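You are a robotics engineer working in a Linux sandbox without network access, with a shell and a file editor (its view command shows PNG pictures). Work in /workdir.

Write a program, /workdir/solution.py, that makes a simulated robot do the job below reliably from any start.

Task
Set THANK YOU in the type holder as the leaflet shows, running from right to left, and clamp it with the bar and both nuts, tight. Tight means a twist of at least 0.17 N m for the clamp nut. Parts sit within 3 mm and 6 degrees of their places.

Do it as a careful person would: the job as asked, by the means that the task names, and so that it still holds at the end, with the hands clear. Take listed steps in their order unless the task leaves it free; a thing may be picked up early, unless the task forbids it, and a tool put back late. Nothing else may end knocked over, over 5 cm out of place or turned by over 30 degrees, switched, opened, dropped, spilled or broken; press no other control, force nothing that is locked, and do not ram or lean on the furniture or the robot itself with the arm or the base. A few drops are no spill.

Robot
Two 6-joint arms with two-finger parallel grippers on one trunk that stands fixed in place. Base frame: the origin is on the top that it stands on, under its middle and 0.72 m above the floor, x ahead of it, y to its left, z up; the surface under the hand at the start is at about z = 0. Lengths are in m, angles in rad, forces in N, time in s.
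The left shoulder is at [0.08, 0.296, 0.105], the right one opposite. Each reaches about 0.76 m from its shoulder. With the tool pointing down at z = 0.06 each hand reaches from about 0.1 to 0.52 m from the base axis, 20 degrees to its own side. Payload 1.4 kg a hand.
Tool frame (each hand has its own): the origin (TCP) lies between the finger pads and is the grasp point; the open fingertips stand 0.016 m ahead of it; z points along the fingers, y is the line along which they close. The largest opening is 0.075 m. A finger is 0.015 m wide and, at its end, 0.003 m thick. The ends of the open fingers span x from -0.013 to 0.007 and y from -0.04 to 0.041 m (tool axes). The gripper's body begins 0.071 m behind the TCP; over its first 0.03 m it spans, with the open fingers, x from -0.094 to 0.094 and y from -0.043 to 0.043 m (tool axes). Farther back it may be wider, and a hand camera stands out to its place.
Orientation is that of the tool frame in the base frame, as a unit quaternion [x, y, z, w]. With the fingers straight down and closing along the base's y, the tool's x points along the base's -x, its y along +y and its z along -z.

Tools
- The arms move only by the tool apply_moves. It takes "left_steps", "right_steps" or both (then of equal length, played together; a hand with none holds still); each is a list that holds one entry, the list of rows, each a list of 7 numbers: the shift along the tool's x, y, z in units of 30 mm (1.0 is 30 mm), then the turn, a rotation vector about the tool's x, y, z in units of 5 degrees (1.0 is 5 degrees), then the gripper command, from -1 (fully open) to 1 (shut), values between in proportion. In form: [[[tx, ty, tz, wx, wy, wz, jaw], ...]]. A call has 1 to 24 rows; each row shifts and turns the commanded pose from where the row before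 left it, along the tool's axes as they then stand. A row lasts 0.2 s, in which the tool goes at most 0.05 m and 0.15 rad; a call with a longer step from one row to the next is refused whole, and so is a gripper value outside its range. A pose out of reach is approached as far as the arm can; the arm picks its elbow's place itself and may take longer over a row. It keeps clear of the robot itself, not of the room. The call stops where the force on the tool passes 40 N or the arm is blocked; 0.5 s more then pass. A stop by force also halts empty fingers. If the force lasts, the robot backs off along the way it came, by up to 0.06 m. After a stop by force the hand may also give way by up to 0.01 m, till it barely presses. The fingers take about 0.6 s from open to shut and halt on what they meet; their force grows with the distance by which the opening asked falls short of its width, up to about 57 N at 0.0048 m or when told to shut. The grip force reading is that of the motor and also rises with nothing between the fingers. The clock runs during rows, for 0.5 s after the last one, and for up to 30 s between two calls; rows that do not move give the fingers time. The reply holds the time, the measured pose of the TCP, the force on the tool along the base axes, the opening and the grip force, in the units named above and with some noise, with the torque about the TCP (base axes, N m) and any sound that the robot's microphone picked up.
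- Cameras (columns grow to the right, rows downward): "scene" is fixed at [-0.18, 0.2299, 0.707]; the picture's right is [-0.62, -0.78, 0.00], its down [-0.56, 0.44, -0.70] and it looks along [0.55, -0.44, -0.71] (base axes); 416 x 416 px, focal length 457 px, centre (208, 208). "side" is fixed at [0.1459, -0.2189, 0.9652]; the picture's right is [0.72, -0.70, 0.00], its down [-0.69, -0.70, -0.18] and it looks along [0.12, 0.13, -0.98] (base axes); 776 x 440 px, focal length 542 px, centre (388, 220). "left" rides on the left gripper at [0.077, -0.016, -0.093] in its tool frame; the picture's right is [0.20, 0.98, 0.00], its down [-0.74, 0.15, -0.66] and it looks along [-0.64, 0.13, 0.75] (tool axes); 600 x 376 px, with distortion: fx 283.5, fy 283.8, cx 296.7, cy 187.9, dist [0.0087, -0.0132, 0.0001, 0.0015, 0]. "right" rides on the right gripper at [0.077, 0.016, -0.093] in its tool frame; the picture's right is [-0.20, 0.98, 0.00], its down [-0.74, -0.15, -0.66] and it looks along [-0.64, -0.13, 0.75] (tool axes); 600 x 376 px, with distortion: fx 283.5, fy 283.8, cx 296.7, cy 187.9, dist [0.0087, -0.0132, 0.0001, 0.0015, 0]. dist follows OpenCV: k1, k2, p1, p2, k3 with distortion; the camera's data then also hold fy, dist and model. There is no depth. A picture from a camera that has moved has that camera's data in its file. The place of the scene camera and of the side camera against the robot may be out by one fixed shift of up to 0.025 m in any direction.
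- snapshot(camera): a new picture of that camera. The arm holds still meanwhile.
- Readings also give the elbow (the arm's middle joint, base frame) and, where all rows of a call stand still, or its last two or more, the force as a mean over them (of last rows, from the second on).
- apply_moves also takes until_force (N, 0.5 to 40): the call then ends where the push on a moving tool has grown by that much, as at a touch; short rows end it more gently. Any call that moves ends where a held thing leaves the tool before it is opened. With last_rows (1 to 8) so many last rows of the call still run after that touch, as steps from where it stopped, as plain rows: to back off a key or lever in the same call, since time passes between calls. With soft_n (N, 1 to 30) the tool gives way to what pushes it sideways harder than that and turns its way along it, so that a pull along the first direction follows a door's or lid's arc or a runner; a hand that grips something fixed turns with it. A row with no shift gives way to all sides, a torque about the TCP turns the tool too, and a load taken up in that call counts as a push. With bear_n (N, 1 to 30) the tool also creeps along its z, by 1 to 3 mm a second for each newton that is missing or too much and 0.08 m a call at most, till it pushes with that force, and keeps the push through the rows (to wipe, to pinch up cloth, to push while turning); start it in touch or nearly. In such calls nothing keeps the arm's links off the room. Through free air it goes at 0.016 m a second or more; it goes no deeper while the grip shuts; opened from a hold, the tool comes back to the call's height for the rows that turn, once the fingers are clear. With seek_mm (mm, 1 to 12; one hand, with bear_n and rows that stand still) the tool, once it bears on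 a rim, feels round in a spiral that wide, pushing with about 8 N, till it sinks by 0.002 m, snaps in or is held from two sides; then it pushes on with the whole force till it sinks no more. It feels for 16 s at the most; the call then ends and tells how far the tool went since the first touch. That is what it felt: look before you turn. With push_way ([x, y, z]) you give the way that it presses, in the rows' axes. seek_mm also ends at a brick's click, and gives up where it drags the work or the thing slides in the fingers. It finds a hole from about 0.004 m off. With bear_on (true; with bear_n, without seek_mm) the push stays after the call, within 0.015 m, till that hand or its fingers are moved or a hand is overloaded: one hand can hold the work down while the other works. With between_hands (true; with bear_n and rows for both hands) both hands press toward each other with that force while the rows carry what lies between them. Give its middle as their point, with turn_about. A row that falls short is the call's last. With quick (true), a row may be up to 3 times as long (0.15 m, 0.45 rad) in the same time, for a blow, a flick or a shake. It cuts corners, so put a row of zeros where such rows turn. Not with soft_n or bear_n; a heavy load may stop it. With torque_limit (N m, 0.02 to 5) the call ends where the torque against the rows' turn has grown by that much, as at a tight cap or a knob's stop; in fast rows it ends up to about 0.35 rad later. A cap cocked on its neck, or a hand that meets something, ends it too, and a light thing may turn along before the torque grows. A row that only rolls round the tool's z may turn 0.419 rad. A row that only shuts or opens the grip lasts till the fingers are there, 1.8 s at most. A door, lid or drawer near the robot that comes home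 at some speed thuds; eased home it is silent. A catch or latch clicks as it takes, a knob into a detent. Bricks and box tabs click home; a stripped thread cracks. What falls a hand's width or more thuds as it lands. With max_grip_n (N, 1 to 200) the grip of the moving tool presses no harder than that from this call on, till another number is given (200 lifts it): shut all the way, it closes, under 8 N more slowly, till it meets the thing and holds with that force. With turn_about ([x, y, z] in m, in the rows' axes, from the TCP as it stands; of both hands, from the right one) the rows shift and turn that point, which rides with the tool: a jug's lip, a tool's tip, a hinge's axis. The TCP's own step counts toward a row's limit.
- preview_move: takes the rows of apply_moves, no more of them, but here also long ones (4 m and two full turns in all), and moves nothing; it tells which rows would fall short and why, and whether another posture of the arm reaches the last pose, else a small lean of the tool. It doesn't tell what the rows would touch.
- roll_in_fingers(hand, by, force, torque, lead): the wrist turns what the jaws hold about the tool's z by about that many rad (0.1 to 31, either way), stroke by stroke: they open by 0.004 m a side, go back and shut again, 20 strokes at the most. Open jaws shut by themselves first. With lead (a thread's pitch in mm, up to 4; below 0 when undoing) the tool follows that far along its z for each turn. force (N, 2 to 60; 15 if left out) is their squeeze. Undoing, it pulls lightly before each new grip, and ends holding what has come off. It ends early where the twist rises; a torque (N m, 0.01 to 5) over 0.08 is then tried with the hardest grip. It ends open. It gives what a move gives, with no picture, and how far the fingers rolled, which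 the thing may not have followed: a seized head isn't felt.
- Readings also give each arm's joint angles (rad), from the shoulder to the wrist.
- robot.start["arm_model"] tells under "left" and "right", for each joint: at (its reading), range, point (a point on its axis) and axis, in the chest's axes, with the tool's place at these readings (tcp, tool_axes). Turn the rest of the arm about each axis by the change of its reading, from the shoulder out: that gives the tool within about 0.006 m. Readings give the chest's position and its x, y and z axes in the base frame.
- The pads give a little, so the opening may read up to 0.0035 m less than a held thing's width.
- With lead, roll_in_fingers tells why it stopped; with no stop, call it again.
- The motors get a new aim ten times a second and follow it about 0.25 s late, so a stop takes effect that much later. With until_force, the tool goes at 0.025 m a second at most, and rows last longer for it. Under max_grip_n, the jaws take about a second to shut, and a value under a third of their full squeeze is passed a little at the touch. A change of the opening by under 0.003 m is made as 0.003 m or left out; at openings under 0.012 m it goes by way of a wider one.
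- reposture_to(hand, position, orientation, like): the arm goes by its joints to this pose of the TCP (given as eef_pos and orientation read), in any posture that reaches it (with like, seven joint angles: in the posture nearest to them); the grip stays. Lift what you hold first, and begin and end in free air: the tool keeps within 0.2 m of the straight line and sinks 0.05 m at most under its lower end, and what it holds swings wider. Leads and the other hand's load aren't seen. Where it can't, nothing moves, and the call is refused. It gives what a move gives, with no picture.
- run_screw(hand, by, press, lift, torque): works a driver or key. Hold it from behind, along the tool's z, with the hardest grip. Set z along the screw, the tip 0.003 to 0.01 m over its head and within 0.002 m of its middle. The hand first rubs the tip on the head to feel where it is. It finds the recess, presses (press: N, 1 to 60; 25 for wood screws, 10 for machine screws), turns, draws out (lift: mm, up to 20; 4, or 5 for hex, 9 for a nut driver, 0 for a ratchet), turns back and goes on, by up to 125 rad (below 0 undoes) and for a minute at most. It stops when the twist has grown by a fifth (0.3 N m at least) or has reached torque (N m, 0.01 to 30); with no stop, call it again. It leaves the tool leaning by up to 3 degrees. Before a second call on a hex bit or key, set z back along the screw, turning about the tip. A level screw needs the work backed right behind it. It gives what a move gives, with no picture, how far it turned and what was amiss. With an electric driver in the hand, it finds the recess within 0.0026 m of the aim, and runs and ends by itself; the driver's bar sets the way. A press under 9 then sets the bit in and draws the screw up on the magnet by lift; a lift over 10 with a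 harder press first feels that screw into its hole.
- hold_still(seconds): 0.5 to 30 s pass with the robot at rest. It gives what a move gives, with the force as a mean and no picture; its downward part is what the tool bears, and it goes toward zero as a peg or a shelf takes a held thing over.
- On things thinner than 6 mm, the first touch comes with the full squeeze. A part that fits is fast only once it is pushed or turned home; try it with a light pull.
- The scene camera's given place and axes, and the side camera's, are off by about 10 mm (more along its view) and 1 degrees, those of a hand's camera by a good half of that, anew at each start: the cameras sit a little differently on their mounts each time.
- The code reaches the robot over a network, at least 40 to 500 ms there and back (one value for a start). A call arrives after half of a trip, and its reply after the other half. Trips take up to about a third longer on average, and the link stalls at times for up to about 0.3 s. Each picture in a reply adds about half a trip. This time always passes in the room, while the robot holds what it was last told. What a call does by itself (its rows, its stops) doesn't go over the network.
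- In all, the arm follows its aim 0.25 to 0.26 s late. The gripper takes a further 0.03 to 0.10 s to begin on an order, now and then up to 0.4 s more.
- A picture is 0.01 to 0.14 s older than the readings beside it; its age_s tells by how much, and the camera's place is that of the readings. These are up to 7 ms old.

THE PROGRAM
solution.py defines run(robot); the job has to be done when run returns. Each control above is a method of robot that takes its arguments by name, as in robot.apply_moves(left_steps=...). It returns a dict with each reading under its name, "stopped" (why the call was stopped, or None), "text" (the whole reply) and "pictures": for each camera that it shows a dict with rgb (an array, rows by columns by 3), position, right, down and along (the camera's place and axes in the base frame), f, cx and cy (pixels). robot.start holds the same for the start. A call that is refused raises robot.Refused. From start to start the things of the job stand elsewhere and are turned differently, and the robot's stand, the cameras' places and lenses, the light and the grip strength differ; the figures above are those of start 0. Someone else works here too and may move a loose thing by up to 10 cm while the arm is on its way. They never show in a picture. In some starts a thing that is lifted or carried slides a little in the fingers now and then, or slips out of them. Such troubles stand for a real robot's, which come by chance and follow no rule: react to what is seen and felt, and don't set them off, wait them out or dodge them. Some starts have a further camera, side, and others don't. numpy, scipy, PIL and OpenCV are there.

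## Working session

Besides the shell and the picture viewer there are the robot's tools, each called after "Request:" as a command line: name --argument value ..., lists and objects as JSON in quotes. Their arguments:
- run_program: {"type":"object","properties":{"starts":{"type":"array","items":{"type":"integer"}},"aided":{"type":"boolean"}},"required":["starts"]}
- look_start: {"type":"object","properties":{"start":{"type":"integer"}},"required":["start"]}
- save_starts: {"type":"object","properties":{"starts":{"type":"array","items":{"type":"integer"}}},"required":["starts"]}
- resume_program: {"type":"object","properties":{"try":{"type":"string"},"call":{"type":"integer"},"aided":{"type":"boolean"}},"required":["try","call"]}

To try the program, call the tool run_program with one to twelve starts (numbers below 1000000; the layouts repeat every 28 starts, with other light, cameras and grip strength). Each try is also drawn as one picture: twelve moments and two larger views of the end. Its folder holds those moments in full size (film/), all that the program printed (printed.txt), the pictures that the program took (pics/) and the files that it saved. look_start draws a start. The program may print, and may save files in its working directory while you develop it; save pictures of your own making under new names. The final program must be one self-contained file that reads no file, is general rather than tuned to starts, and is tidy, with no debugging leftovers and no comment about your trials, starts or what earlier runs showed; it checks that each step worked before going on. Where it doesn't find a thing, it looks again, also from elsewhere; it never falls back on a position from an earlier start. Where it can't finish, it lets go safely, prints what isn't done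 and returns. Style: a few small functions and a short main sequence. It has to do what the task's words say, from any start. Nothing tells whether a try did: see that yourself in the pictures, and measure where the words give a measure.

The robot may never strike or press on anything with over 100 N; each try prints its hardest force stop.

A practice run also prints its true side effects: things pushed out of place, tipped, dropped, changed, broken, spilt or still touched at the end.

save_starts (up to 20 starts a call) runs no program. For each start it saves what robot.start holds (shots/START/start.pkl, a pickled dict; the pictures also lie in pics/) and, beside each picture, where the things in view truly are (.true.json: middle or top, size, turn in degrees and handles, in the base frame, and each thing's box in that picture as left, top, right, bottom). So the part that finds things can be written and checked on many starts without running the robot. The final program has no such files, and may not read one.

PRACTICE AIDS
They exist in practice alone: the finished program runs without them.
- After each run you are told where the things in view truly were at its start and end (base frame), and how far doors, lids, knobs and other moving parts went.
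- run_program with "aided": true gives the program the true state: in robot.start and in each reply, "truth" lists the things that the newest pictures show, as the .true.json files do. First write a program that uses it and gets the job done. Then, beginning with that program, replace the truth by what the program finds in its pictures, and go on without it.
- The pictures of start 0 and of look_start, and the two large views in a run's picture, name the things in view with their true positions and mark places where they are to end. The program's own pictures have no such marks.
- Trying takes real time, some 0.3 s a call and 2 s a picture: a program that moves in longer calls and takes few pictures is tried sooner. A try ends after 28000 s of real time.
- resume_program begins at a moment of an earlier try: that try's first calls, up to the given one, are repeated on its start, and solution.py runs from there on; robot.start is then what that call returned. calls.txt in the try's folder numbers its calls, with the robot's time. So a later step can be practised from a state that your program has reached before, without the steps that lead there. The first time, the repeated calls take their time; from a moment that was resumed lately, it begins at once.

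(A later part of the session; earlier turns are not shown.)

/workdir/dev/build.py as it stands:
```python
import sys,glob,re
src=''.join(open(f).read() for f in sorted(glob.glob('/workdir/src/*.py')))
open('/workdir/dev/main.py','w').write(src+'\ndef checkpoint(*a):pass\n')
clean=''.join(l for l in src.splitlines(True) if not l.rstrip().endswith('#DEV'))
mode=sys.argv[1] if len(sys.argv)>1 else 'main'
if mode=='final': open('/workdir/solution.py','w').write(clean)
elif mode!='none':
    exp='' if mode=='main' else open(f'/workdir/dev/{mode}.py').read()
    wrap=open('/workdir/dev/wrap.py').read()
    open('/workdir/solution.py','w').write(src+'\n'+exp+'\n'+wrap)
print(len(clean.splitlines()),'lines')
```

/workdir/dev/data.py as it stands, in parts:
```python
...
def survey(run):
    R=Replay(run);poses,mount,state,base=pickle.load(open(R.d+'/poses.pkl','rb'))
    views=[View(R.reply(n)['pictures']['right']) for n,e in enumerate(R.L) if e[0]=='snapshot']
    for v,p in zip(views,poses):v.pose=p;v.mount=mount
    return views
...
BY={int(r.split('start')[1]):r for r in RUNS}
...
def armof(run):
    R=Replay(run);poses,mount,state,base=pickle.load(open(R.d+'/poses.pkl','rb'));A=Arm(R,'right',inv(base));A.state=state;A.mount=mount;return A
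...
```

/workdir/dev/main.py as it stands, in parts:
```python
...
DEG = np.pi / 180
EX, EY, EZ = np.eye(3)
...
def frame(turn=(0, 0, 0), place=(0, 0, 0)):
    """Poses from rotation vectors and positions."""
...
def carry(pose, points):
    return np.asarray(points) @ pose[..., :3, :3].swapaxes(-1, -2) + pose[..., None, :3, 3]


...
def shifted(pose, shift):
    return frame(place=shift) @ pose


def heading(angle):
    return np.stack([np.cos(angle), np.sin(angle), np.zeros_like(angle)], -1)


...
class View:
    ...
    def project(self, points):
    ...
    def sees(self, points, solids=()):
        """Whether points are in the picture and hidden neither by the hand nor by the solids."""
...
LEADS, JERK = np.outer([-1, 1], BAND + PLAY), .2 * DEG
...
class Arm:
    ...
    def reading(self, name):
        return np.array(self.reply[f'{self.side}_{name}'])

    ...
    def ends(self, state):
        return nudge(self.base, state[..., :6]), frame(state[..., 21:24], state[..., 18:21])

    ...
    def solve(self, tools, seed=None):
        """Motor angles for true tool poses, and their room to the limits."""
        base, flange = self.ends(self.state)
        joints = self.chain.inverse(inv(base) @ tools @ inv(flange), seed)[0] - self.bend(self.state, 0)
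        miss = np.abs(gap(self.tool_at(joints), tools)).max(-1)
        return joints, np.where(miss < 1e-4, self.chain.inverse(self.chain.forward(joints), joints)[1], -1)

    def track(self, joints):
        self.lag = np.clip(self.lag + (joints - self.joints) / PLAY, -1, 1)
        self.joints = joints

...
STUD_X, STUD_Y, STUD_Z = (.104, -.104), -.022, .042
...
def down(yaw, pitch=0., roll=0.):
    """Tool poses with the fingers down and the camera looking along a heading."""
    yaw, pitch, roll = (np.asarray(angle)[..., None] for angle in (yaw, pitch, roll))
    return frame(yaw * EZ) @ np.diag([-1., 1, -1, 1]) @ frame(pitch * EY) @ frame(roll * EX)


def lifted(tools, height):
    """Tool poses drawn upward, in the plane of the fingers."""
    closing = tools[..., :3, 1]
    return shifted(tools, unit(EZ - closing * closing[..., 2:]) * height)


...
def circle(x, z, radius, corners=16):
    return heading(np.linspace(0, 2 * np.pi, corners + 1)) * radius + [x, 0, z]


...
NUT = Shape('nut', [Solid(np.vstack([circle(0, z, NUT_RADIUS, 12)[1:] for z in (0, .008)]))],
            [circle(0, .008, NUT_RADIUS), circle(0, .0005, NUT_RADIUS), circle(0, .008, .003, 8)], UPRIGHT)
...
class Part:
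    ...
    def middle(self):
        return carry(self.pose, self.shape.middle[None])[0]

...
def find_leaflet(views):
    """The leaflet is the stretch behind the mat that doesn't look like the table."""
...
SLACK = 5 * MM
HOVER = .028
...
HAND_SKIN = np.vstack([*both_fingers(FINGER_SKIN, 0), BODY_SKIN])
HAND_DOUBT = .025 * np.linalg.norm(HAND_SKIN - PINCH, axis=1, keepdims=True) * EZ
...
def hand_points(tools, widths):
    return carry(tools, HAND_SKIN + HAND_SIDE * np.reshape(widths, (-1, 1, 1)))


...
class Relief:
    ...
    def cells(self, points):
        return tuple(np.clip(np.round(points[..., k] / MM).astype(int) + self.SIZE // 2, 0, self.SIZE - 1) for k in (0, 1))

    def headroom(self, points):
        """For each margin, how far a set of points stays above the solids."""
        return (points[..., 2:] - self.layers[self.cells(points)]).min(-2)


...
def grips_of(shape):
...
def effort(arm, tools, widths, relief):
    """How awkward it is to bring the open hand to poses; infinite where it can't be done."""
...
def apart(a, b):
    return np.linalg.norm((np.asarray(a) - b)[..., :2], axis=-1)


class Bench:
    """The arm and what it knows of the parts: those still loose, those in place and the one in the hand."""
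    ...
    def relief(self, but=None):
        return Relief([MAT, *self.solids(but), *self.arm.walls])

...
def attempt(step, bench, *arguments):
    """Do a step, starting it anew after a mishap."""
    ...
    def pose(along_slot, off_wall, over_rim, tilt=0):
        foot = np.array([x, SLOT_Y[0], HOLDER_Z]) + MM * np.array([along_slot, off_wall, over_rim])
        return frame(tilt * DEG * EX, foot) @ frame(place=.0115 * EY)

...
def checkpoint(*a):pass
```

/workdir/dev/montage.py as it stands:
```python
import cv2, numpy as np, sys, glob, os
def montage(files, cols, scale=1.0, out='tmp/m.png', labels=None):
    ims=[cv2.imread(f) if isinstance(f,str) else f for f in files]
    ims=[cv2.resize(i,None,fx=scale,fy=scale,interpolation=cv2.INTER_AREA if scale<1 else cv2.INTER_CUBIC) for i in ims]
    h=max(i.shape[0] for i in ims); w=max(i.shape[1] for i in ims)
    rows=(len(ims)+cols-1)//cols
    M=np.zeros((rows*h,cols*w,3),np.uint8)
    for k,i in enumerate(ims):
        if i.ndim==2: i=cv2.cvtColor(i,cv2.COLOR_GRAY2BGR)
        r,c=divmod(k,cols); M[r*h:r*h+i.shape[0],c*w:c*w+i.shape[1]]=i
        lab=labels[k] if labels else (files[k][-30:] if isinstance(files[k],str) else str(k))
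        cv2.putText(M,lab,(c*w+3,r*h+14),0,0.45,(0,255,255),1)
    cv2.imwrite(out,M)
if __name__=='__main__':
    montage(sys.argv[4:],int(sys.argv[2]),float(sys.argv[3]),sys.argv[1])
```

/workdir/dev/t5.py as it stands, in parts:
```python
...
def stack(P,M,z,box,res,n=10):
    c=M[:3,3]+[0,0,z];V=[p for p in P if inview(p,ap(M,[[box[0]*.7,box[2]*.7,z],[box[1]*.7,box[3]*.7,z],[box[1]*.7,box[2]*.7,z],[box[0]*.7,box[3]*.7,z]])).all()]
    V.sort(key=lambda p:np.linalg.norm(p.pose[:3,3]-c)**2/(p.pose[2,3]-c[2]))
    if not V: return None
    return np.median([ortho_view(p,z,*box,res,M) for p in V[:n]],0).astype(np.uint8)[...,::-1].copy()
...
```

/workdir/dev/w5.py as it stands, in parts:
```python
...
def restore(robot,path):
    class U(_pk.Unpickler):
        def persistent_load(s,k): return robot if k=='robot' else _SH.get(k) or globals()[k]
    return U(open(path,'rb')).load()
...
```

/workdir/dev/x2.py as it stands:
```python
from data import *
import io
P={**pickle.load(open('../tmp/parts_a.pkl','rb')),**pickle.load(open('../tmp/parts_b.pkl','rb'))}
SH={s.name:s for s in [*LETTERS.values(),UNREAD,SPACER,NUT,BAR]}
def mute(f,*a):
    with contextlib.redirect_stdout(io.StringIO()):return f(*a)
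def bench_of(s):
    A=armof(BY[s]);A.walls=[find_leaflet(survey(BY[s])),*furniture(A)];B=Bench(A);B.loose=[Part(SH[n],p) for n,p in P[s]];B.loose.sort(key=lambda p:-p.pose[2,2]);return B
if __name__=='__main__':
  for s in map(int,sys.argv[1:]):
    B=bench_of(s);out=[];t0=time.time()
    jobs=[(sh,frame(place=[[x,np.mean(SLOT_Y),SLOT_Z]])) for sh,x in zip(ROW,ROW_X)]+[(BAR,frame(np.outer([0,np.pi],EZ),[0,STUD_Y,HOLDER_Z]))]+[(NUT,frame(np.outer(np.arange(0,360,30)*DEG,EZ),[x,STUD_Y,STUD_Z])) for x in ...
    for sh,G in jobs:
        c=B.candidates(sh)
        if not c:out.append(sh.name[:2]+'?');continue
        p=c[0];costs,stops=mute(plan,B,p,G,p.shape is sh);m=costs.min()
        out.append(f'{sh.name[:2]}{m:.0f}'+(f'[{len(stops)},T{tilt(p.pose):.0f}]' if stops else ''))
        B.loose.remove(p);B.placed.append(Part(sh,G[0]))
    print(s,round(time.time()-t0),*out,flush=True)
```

```bash
cd /workdir/dev; export OMP_NUM_THREADS=1; echo $PYTHONPATH; (python3 x2.py 0 1 2 3 4 5 6 8 9 10 12 13 14 > ../tmp/a.txt 2>&1 &) ; timeout 560 python3 x2.py 15 16 17 18 19 20 21 22 23 25 26 27 39; cat ../tmp/a.txt
```

```text
15 78 spinf[36,T1] T14[144,T87] H2 A1 N0 K4[12,T0] sp6[12,T1] Y1 O0 U0 sp9[12,T2] ba1 nu1 nu1
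16 36 sp5[12,T1] T7[12,T33] H0 A1 N2[12,T3] K0 sp6[12,T1] Y2 O1 U0 sp6[12,T2] ba1 nu2 nu1
17 16 sp2 T5[12,T2] H0 A1 N1 K0 sp1 Y2 O2 U3 sp11[12,T1] ba1 nu1 nu1
18 17 sp5[12,T0] T3 H0 A1 N1 K0 sp1 Y0 O0 U0 sp6[12,T3] ba1 nu8[6,T1] nu10[6,T2]
19 17 sp1 T1 H0 A1 N0 K0 sp5[12,T1] Y2 O0 U0 sp7[12,T2] ba4 nu1 nu2
20 10 sp1 T1 H0 A1 N2 K0 sp6[12,T1] Y2 O1 U0 sp3 bainf[2,T19] nu1 nu2
21 57 sp7[12,T2] T1 H0 A1 N1 K0 sp1 Y2 O1 U0 spinf[144,T97] ba1 nuinf[18,T2] nuinf[18,T28]
22 34 sp1 T2 H1 A1 N0 K0 sp1 Y0 O2 U0 spinf[36,T33] ba1 nu10[6,T1] nu1
23 23 sp1 T2 H0 A0 N0 K0 sp5[12,T2] Y0 O2 U2 sp7[12,T36] ba1 nu8[6,T1] nuinf[18,T3]
25 11 sp1 T3 H2 A1 N0 K0 sp5[12,T1] Y2 O0 U2 sp7[12,T1] ba1 nu1 nu1
26 28 sp12[12,T0] T5[12,T32] H0 A1 N0 K0 sp6[12,T1] Y0 O2 U0 sp6[12,T1] bainf[2,T29] nu1 nu1
27 78 spinf[36,T2] T3 H2 A1 N0 K4[12,T1] sp1 Y2 O0 U0 spinf[144,T89] ba1 nu8[6,T2] nuinf[18,T39]
39 5 sp2 T2 H0 A1 N0 K0 sp1 Y2 O2 U2 sp1 bainf[2,T22] nu8[6,T1] nu1
0 17 sp2 T1 H0 A1 N0 K0 sp5[12,T1] Y0 O1 U2 sp8[12,T29] ba1 nu1 nu1
1 19 sp7[12,T0] T0 H0 A0 N2 K0 sp6[12,T1] Y2 O2 U2 sp7[12,T22] ba1 nu1 nu1
2 46 sp5[12,T0] T2 H2 A1 N0 K0 sp1 Y12[48,T87] O1 U0 sp15[144,T87] ba1 nu1 nu1
3 37 sp1 T6[12,T25] H2 A1 N2 K0 sp3 Y12[48,T89] O1 U0 sp11[96,T90] ba1 nu9[6,T1] nu2
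4 52 sp1 T2 H0 A1 N0 K0 sp5[12,T1] Y2 O2 U0 sp17[144,T89] bainf[2,T137] nu1 nu1
5 57 sp1 T15[144,T85] H0 A1 N6[12,T2] K0 sp6[12,T4] Y0 O1 U2 sp8[12,T4] bainf[2,T23] nu8[6,T1] nu8[6,T3]
6 9 sp7[12,T0] T2 H1 A1 N0 K3 sp1 Y2 O0 U0 sp1 ba1 nu2 nu1
8 7 sp1 T2 H0 A1 N1 K0 sp1 Y2 O0 U2 sp6[12,T2] bainf[2,T17] nu2 nu1
9 70 spinf[36,T0] T3 H0 A1 N0 K0 sp17[144,T88] Y2 O0 U2 sp? ba1 nu1 nu?
10 19 sp7[12,T2] T2 H0 A1 N0 K0 sp2 Y2 O3 U0 sp3 ba1 nu1 nuinf[18,T35]
```

```bash
cd /workdir/dev; export OMP_NUM_THREADS=1; tail -3 ../tmp/a.txt; cat > exp4.py <<'E'
def run(robot):
    old=restore(robot,'/workdir/runs/020_start7/state_bar.pkl');arm=old.arm
    arm.reply=robot.start;arm.track(np.delete(arm.reading('joint angles'),2));arm.adrift=True;arm.aim=arm.joints;arm.leads=LEADS
    bench=Bench(arm);bench.loose=[p for p in old.parts if p.shape is NUT];bench.placed=[p for p in old.parts if p.shape is not NUT]
    for k,x in enumerate(STUD_X):
        checkpoint(bench,12+k)
        attempt(clamp,bench,x)
    print('DONE')
E
python3 build.py exp4
```

```text
12 95 sp1 T2 H0 A0 N0 K0 sp17[144,T90] Y2 O2 U2 spinf[144,T91] ba1 nu1 nuinf[18,T31]
13 20 sp2 T2 H0 A1 N1 K0 sp1 Y2 O0 U0 sp2 ba1 nuinf[18,T31] nuinf[18,T40]
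14 38 sp4 T4 H0 A0 N2 K0 sp1 Y2 O0 U2 sp16[144,T89] ba1 nu1 nu3
1658 lines
```

Request:
resume_program --try "020_start7" --call 513

```text
start 7: the program ran to its end; ended at 858 s after 0 calls; force stops 0; side effects: none; picture: runs/029_start7/film.png
truly, at the start (base frame, m): type holder middle [0.311, -0.113, 0.025], turned -45.0 degrees; blank spacer middle [0.101, -0.121, 0.01], turned -80.0 degrees; letter t type middle [0.512, -0.29, 0.02], turned 174.0 degrees; letter h type middle [0.203, 0.019, 0.02], turned -45.0 degrees; letter a type middle [0.401, -0.263, 0.02], turned -45.0 degrees; letter n type middle [0.451, -0.151, 0.02], turned -25.0 degrees; letter k type middle [0.168, 0.055, 0.02], turned -45.0 degrees; blank spacer middle [0.21, 0.097, 0.018], turned -45.0 degrees; letter y type middle [0.461, -0.322, 0.02], turned 92.0 degrees; letter o type middle [0.161, -0.023, 0.02], turned -45.0 degrees; letter u type middle [0.265, 0.048, 0.02], turned 44.0 degrees; blank spacer middle [0.433, -0.214, 0.018], turned 15.0 degrees; clamp bar middle [0.396, -0.028, 0.024], turned -45.0 degrees; clamp nut middle [0.312, 0.148, 0.004], turned -36.0 degrees; clamp nut middle [0.503, -0.087, 0.012], turned -99.0 degrees; foil type project board middle [0.343, -0.081, 0.009], turned -45.0 degrees
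truly, at the end (base frame, m): type holder middle [0.311, -0.113, 0.025], turned -45.0 degrees; blank spacer middle [0.3, -0.105, 0.03], turned -45.0 degrees; letter t type middle [0.35, -0.156, 0.032], turned -45.0 degrees; letter h type middle [0.341, -0.146, 0.032], turned -45.0 degrees; letter a type middle [0.33, -0.135, 0.032], turned -45.0 degrees; letter n type middle [0.319, -0.124, 0.032], turned -45.0 degrees; letter k type middle [0.309, -0.114, 0.032], turned -45.0 degrees; blank spacer middle [0.262, -0.067, 0.03], turned -44.0 degrees; letter y type middle [0.292, -0.097, 0.032], turned -45.0 degrees; letter o type middle [0.281, -0.087, 0.032], turned -45.0 degrees; letter u type middle [0.27, -0.076, 0.032], turned -45.0 degrees; blank spacer middle [0.358, -0.164, 0.03], turned -45.0 degrees; clamp bar middle [0.296, -0.129, 0.036], turned -45.0 degrees; clamp nut middle [0.312, 0.148, 0.004], turned -36.0 degrees; clamp nut middle [0.503, -0.087, 0.012], turned -99.0 degrees; foil type project board middle [0.343, -0.081, 0.009], turned -45.0 degrees
ion.py", line 456, in solve
    joints = self.chain.inverse(inv(base) @ tools @ inv(flange), seed)[0] - self.bend(self.state, 0)
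             ~~~~~~~~~~~~~~~~~~^^^^^^^^^^^^^^^^^^^^^^^^^^^^^^^^^^^^^^^
  File "solution.py", line 409, in inverse
    if np.abs(miss).max() < 1e-6:
       ~~~~~~~~~~~~~~~~^^
    return umr_maximum(a, axis, None, out, keepdims, initial, where)
ValueError: zero-size array to reduction operation maximum which has no identity
real 0 cpu 1 | ValueError: zero-size array to reduction operation maximum which has no identity
```

```bash
cd /workdir/dev; export OMP_NUM_THREADS=1; cat > x3.py <<'E'
from data import *
A=armof('012_start5');b=carry(A.base,A.chain.points)[0];print(b,A.chain.limits.T/DEG,A.state[6:12]/DEG)
L=np.arange(-60,75,2.5)
for z in (.02,.05):
  for yaw in (90,0):
    out=[]
    for r in np.arange(.08,.62,.04):
        T=shifted(frame(np.outer(L*DEG,EX))@down(yaw*DEG),[b[0],b[1]+r,z]);q,room=A.solve(T);ok=room>.04
        out.append(f'{r:.2f}:'+(f'{L[ok].min():.0f}..{L[ok].max():.0f}' if ok.any() else '-'))
    print(z,yaw,*out)
for s in sorted(BY):
    A=armof(BY[s]);lf=find_leaflet(survey(BY[s])) if 0 else None;print(s,(carry(A.base,A.chain.points)[0][:2]*1000).round(),(A.state[6:12]/DEG)[1:4].round(1),end='; ')
E
python3 x3.py
```

```text
[-0.04 -0.3   0.06] [[-148.  -88.    2.  -88.    2. -118.]
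 [ 173.  118.  175.   88.  178.  118.]] [-0.42  0.21 -0.26 -4.24 -1.82  4.19]
0.02 90 0.08:-60..40 0.12:-50..48 0.16:-42..50 0.20:-35..52 0.24:-28..58 0.28:-22..65 0.32:-18..72 0.36:-10..72 0.40:-5..72 0.44:2..72 0.48:10..72 0.52:20..72 0.56:28..72 0.60:38..72
0.02 0 0.08:-50..72 0.12:-45..48 0.16:-40..42 0.20:-35..45 0.24:-30..50 0.28:-25..58 0.32:-20..72 0.36:-15..72 0.40:-10..72 0.44:-5..72 0.48:2..72 0.52:10..72 0.56:18..72 0.60:28..72
0.05 90 0.08:-48..50 0.12:-40..50 0.16:-32..60 0.20:-28..60 0.24:-22..65 0.28:-18..70 0.32:-12..72 0.36:-8..72 0.40:0..72 0.44:5..72 0.48:12..72 0.52:20..72 0.56:30..72 0.60:40..72
0.05 0 0.08:-35..72 0.12:-32..72 0.16:-30..52 0.20:-28..52 0.24:-22..55 0.28:-20..62 0.32:-15..72 0.36:-10..72 0.40:-5..72 0.44:0..72 0.48:5..72 0.52:12..72 0.56:20..72 0.60:30..72
0 [ -65. -301.] [0.3 0.2 0.6]; 1 [ -30. -305.] [1.1 0.2 2.7]; 2 [  42. -232.] [ 1.1 -0.4 -1.6]; 3 [ -48. -310.] [ 1.2 -0.4 -1. ]; 4 [ -37. -312.] [ 0.8 -0.8  4.3]; 5 [ -44. -305.] [ 0.2 -0.3 -4.2]; 6 [-113. -263.] [1.  0.3 0. ]; 8 [ -51. -326.] [ 0.4  0.2 -0.8]; 9 [ -30. -305.] [ 0.4 -0.5 -1.6]; 10 [ -66. -315.] [ 0.4 -0.5  2.2]; 12 [ -48. -324.] [0.8 0.7 3.1]; 13 [ -89. -267.] [ 0.5  0.9 -5.3]; 14 [-111. -302.] [0.3 0.8 2.3]; 15 [-117. -196.] [0.4 0.1 0.2]; 16 [ -34. -297.] [ 1.  -0.5 -1.9]; 17 [ -20. -325.] [ 0.1 -3.   9.2]; 18 [ -30. -305.] [ 0.7  0.3 -1.8]; 19 [ -37. -312.] [ 0.9  0.2 -1.7]; 20 [ -41. -303.] [ 1.  -0.2 -1. ]; 21 [ -48. -310.] [ 0.9 -0.1  0.3]; 22 [ -65. -301.] [ 0.6 -0.   2.9]; 23 [ -48. -310.] [0.4 0.5 1.7]; 25 [ -30. -319.] [0.5 0.2 1.9]; 26 [ -23. -312.] [ 0.7 -0.3  4.3]; 27 [ -96. -185.] [ 0.3  0.1 -2.9]; 39 [ -37. -312.] [ 1.1 -2.5  7.6]; 
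```

```bash
cd /workdir/dev; export OMP_NUM_THREADS=1; cat > x4.py <<'E'
from x2 import *
for a in sys.argv[1:]:
    s,name,x=a.split(',');s=int(s);B=bench_of(s);A=B.arm
    p=min([p for p in B.loose if p.shape.name.startswith(name)],key=lambda p:abs(p.middle[0]*1000-float(x)))
    if name in('nut','bar'):B.loose=[q for q in B.loose if q.shape is NUT or q is p]
    T,W,C=grips_of(p.shape);tools=p.pose@T;R=B.relief(p);ok=tools[:,2,2]<-.5
    room=np.full(len(T),-1.);room[ok]=A.solve(np.stack([tools[ok],lifted(tools[ok],HOVER)]))[1].min(0)
    pts=hand_points(tools,W+2*SLACK)-HAND_DOUBT;h=R.headroom(pts)[:,0];e=effort(A,tools,W,R)
    print(a,p.middle*1000,'x',p.pose[:3,0],'z',p.pose[:3,2],'r',round(float(apart(p.middle,carry(A.base,A.chain.points)[0])),3),'reach',(room>.04).sum(),'clear',(ok&(h>.0012)).sum(),'both',np.isfinite(e).sum(),'lf',A.walls[0].corners[[0,-1],0])
    for k in np.argsort(np.where(room>.04,-h,9))[:2]:
        j=(pts[k][:,2]-R.layers[R.cells(pts[k])][:,0]).argmin();print('    h',round(h[k]*1000,1),'w',W[k],'tz',tools[k][:3,2],'ty',tools[k][:3,1],'pt',HAND_SKIN[j]*1000,pts[k][j]*1000)
E
python3 x4.py 9,sp,-194 27,sp,263 27,sp,-179 21,sp,-117 12,sp,-127 22,sp,-218 15,sp,-105 21,nut,-184 23,nut,-198 10,nut,191 13,nut,-151
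```

```text
9,sp,-194 [-194.56 -135.6    10.31] x [-0.77  0.64  0.  ] z [0.01 0.   1.  ] r 0.236 reach 464 clear 64 both 0 lf [-0.1   0.33]
    h 0.7 w 0.01 tz [-0.34 -0.41 -0.84] ty [-0.77  0.64  0.  ] pt [-68.88  25.5  -51.  ] [-166.28  -46.08   30.4 ]
    h 0.7 w 0.01 tz [-0.34 -0.41 -0.84] ty [-0.77  0.64  0.  ] pt [-68.88  25.5  -51.  ] [-164.69  -44.16   30.38]
27,sp,263 [263.24 116.14  18.39] x [-0.9   0.43 -0.  ] z [-0.01 -0.02  1.  ] r 0.469 reach 353 clear 682 both 260 lf [-0.19  0.24]
    h 12.2 w 0.018 tz [ 0.01  0.02 -1.  ] ty [-0.43 -0.9  -0.03] pt [ 6.5  3.  16. ] [264.63  93.8   20.17]
    h 12.2 w 0.018 tz [ 0.01  0.02 -1.  ] ty [-0.43 -0.9  -0.03] pt [ 6.5  3.  16. ] [263.64  94.27  20.17]
27,sp,-179 [-179.56  -95.36    4.95] x [-0.05 -0.02 -1.  ] z [ 0.12 -0.99  0.01] r 0.123 reach 153 clear 9 both 0 lf [-0.19  0.24]
    h -185.8 w 0.018 tz [-0.09  0.39 -0.92] ty [-0.99 -0.12  0.05] pt [  63.93   -5.   -135.  ] [-151.88 -217.87  113.44]
    h -186.9 w 0.018 tz [-0.09  0.39 -0.92] ty [-0.99 -0.12  0.05] pt [  63.93   -5.   -135.  ] [-151.9  -218.19  112.34]
21,sp,-117 [-115.99  -96.1     4.37] x [ 0.06  0.16 -0.98] z [ 0.46 -0.88 -0.12] r 0.225 reach 57 clear 4 both 0 lf [-0.21  0.22]
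    h 0.1 w 0.018 tz [-0.04  0.34 -0.94] ty [-0.89 -0.44 -0.13] pt [ 6.5  3.  16. ] [-123.62 -112.38    0.11]
    h -0.1 w 0.018 tz [-0.04  0.34 -0.94] ty [-0.89 -0.44 -0.13] pt [ 6.5  3.  16. ] [-122.84 -113.87   -0.09]
12,sp,-127 [-220.23   77.46   18.19] x [ 1.    0.03 -0.04] z [ 0.04 -0.01  1.  ] r 0.437 reach 504 clear 616 both 369 lf [-0.22  0.21]
    h 12.3 w 0.018 tz [ 0.06  0.02 -1.  ] ty [-0.03  1.    0.02] pt [ 6.5 -3.  16. ] [-225.72   62.74   20.34]
    h 12.3 w 0.018 tz [ 0.06  0.02 -1.  ] ty [-0.03  1.    0.02] pt [ 6.5 -3.  16. ] [-224.62   62.78   20.3 ]
22,sp,-218 [-217.92  -87.94   14.85] x [ 0.94 -0.29 -0.2 ] z [ 0.01 -0.55  0.84] r 0.262 reach 424 clear 0 both 0 lf [-0.2   0.23]
    h -10.6 w 0.01 tz [-0.31 -0.46 -0.83] ty [-0.94  0.29  0.2 ] pt [-94.  -65.  -63.5] [-117.68    7.9    19.36]
    h -14.4 w 0.01 tz [-0.31 -0.46 -0.83] ty [-0.94  0.29  0.2 ] pt [-94.  -65.  -63.5] [-117.71   10.37   15.6 ]
15,sp,-105 [-104.16 -123.93   10.26] x [-0.38  0.93  0.03] z [-0.01 -0.04  1.  ] r 0.073 reach 513 clear 3 both 1 lf [-0.21  0.22]
    h 2.5 w 0.01 tz [-0.48 -0.16 -0.86] ty [-0.38  0.93  0.03] pt [-94.   65.  -63.5] [-18.06 -19.54  32.45]
    h -2.0 w 0.01 tz [-0.48 -0.16 -0.86] ty [-0.38  0.93  0.03] pt [-94.   65.  -63.5] [-18.01 -19.35  27.96]
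21,nut,-184 [-184.02  186.82    3.65] x [ 1.   -0.   -0.03] z [0.03 0.01 1.  ] r 0.515 reach 136 clear 2 both 0 lf [-0.21  0.22]
    h 0.8 w 0.0244 tz [ 0.06  0.32 -0.94] ty [-0.97  0.26  0.03] pt [ 6.5 -3.  16. ] [-165.81  176.99    0.77]
    h 0.7 w 0.0244 tz [-0.03  0.34 -0.94] ty [-1.    0.    0.03] pt [ 6.5 -3.  16. ] [-163.89  182.06    0.67]
23,nut,-198 [-197.71  189.63    4.21] x [ 1.    0.   -0.01] z [ 0.01 -0.02  1.  ] r 0.522 reach 139 clear 24 both 5 lf [-0.21  0.22]
    h 1.7 w 0.0244 tz [-0.09  0.35 -0.93] ty [-0.97 -0.26  0.  ] pt [ 6.5 -3.  16. ] [-176.98  190.32    1.72]
    h 1.7 w 0.0244 tz [-0.18  0.31 -0.93] ty [-0.87 -0.5  -0.  ] pt [ 6.5  3.  16. ] [-212.84  175.46    1.67]
10,nut,191 [191.1  173.83  10.6 ] x [1. 0. 0.] z [-0.    0.58  0.82] r 0.552 reach 0 clear 8 both 0 lf [-0.21  0.22]
    h -56.8 w 0.0244 tz [ 0.64 -0.44 -0.63] ty [-0.    0.82 -0.58] pt [ 16.   65.  -63.5] [130.3  255.55  11.16]
    h -56.7 w 0.0244 tz [ 0.5  -0.5  -0.71] ty [-0.    0.82 -0.58] pt [ 16.    65.   -84.25] [129.1  271.59  33.47]
13,nut,-151 [-150.32  172.89   11.41] x [1. 0. 0.] z [-0.01  0.64  0.77] r 0.444 reach 0 clear 8 both 0 lf [-0.28  0.15]
    h -76.3 w 0.0244 tz [ 0.65 -0.49 -0.58] ty [-0.    0.77 -0.64] pt [ -94.   65. -105.] [-154.32  320.56   81.9 ]
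    h -76.1 w 0.0244 tz [ 0.5  -0.56 -0.66] ty [-0.    0.77 -0.64] pt [ -94.   65. -105.] [-128.2   319.54   80.68]
```

```bash
cd /workdir/dev; export OMP_NUM_THREADS=1; cat > x5.py <<'E'
from data import *
ims=[]
for s in (9,22,15,27):
    A=armof(BY[s]);V=survey(BY[s]);base=A.ends(A.state)[0]
    for c,r in ((np.zeros(3),.05),(A.chain.points[0]*(1-EZ),.035)):
        p=carry(base,[c+.05*EZ])[0]
        sc=[(v.sees(np.array([p+z*EZ for z in (-.04,0,.04,.08)])).sum()-np.linalg.norm(v.eye-p),k) for k,v in enumerate(V)]
        v=V[max(sc)[1]];im=v.rgb[...,::-1].copy();im=(255*(im/255)**.6).astype(np.uint8)
        for z in (0,.05,.1,.15):
            for u in v.project(carry(base,c+heading(np.arange(24)*np.pi/12)*r+z*EZ)):cv2.circle(im,tuple(u.astype(int)),1,(0,0,255),-1)
        ims.append(im)
montage(ims[:6],3,1,'../tmp/m.png')
E
python3 x5.py
```

```text
(no output)
```

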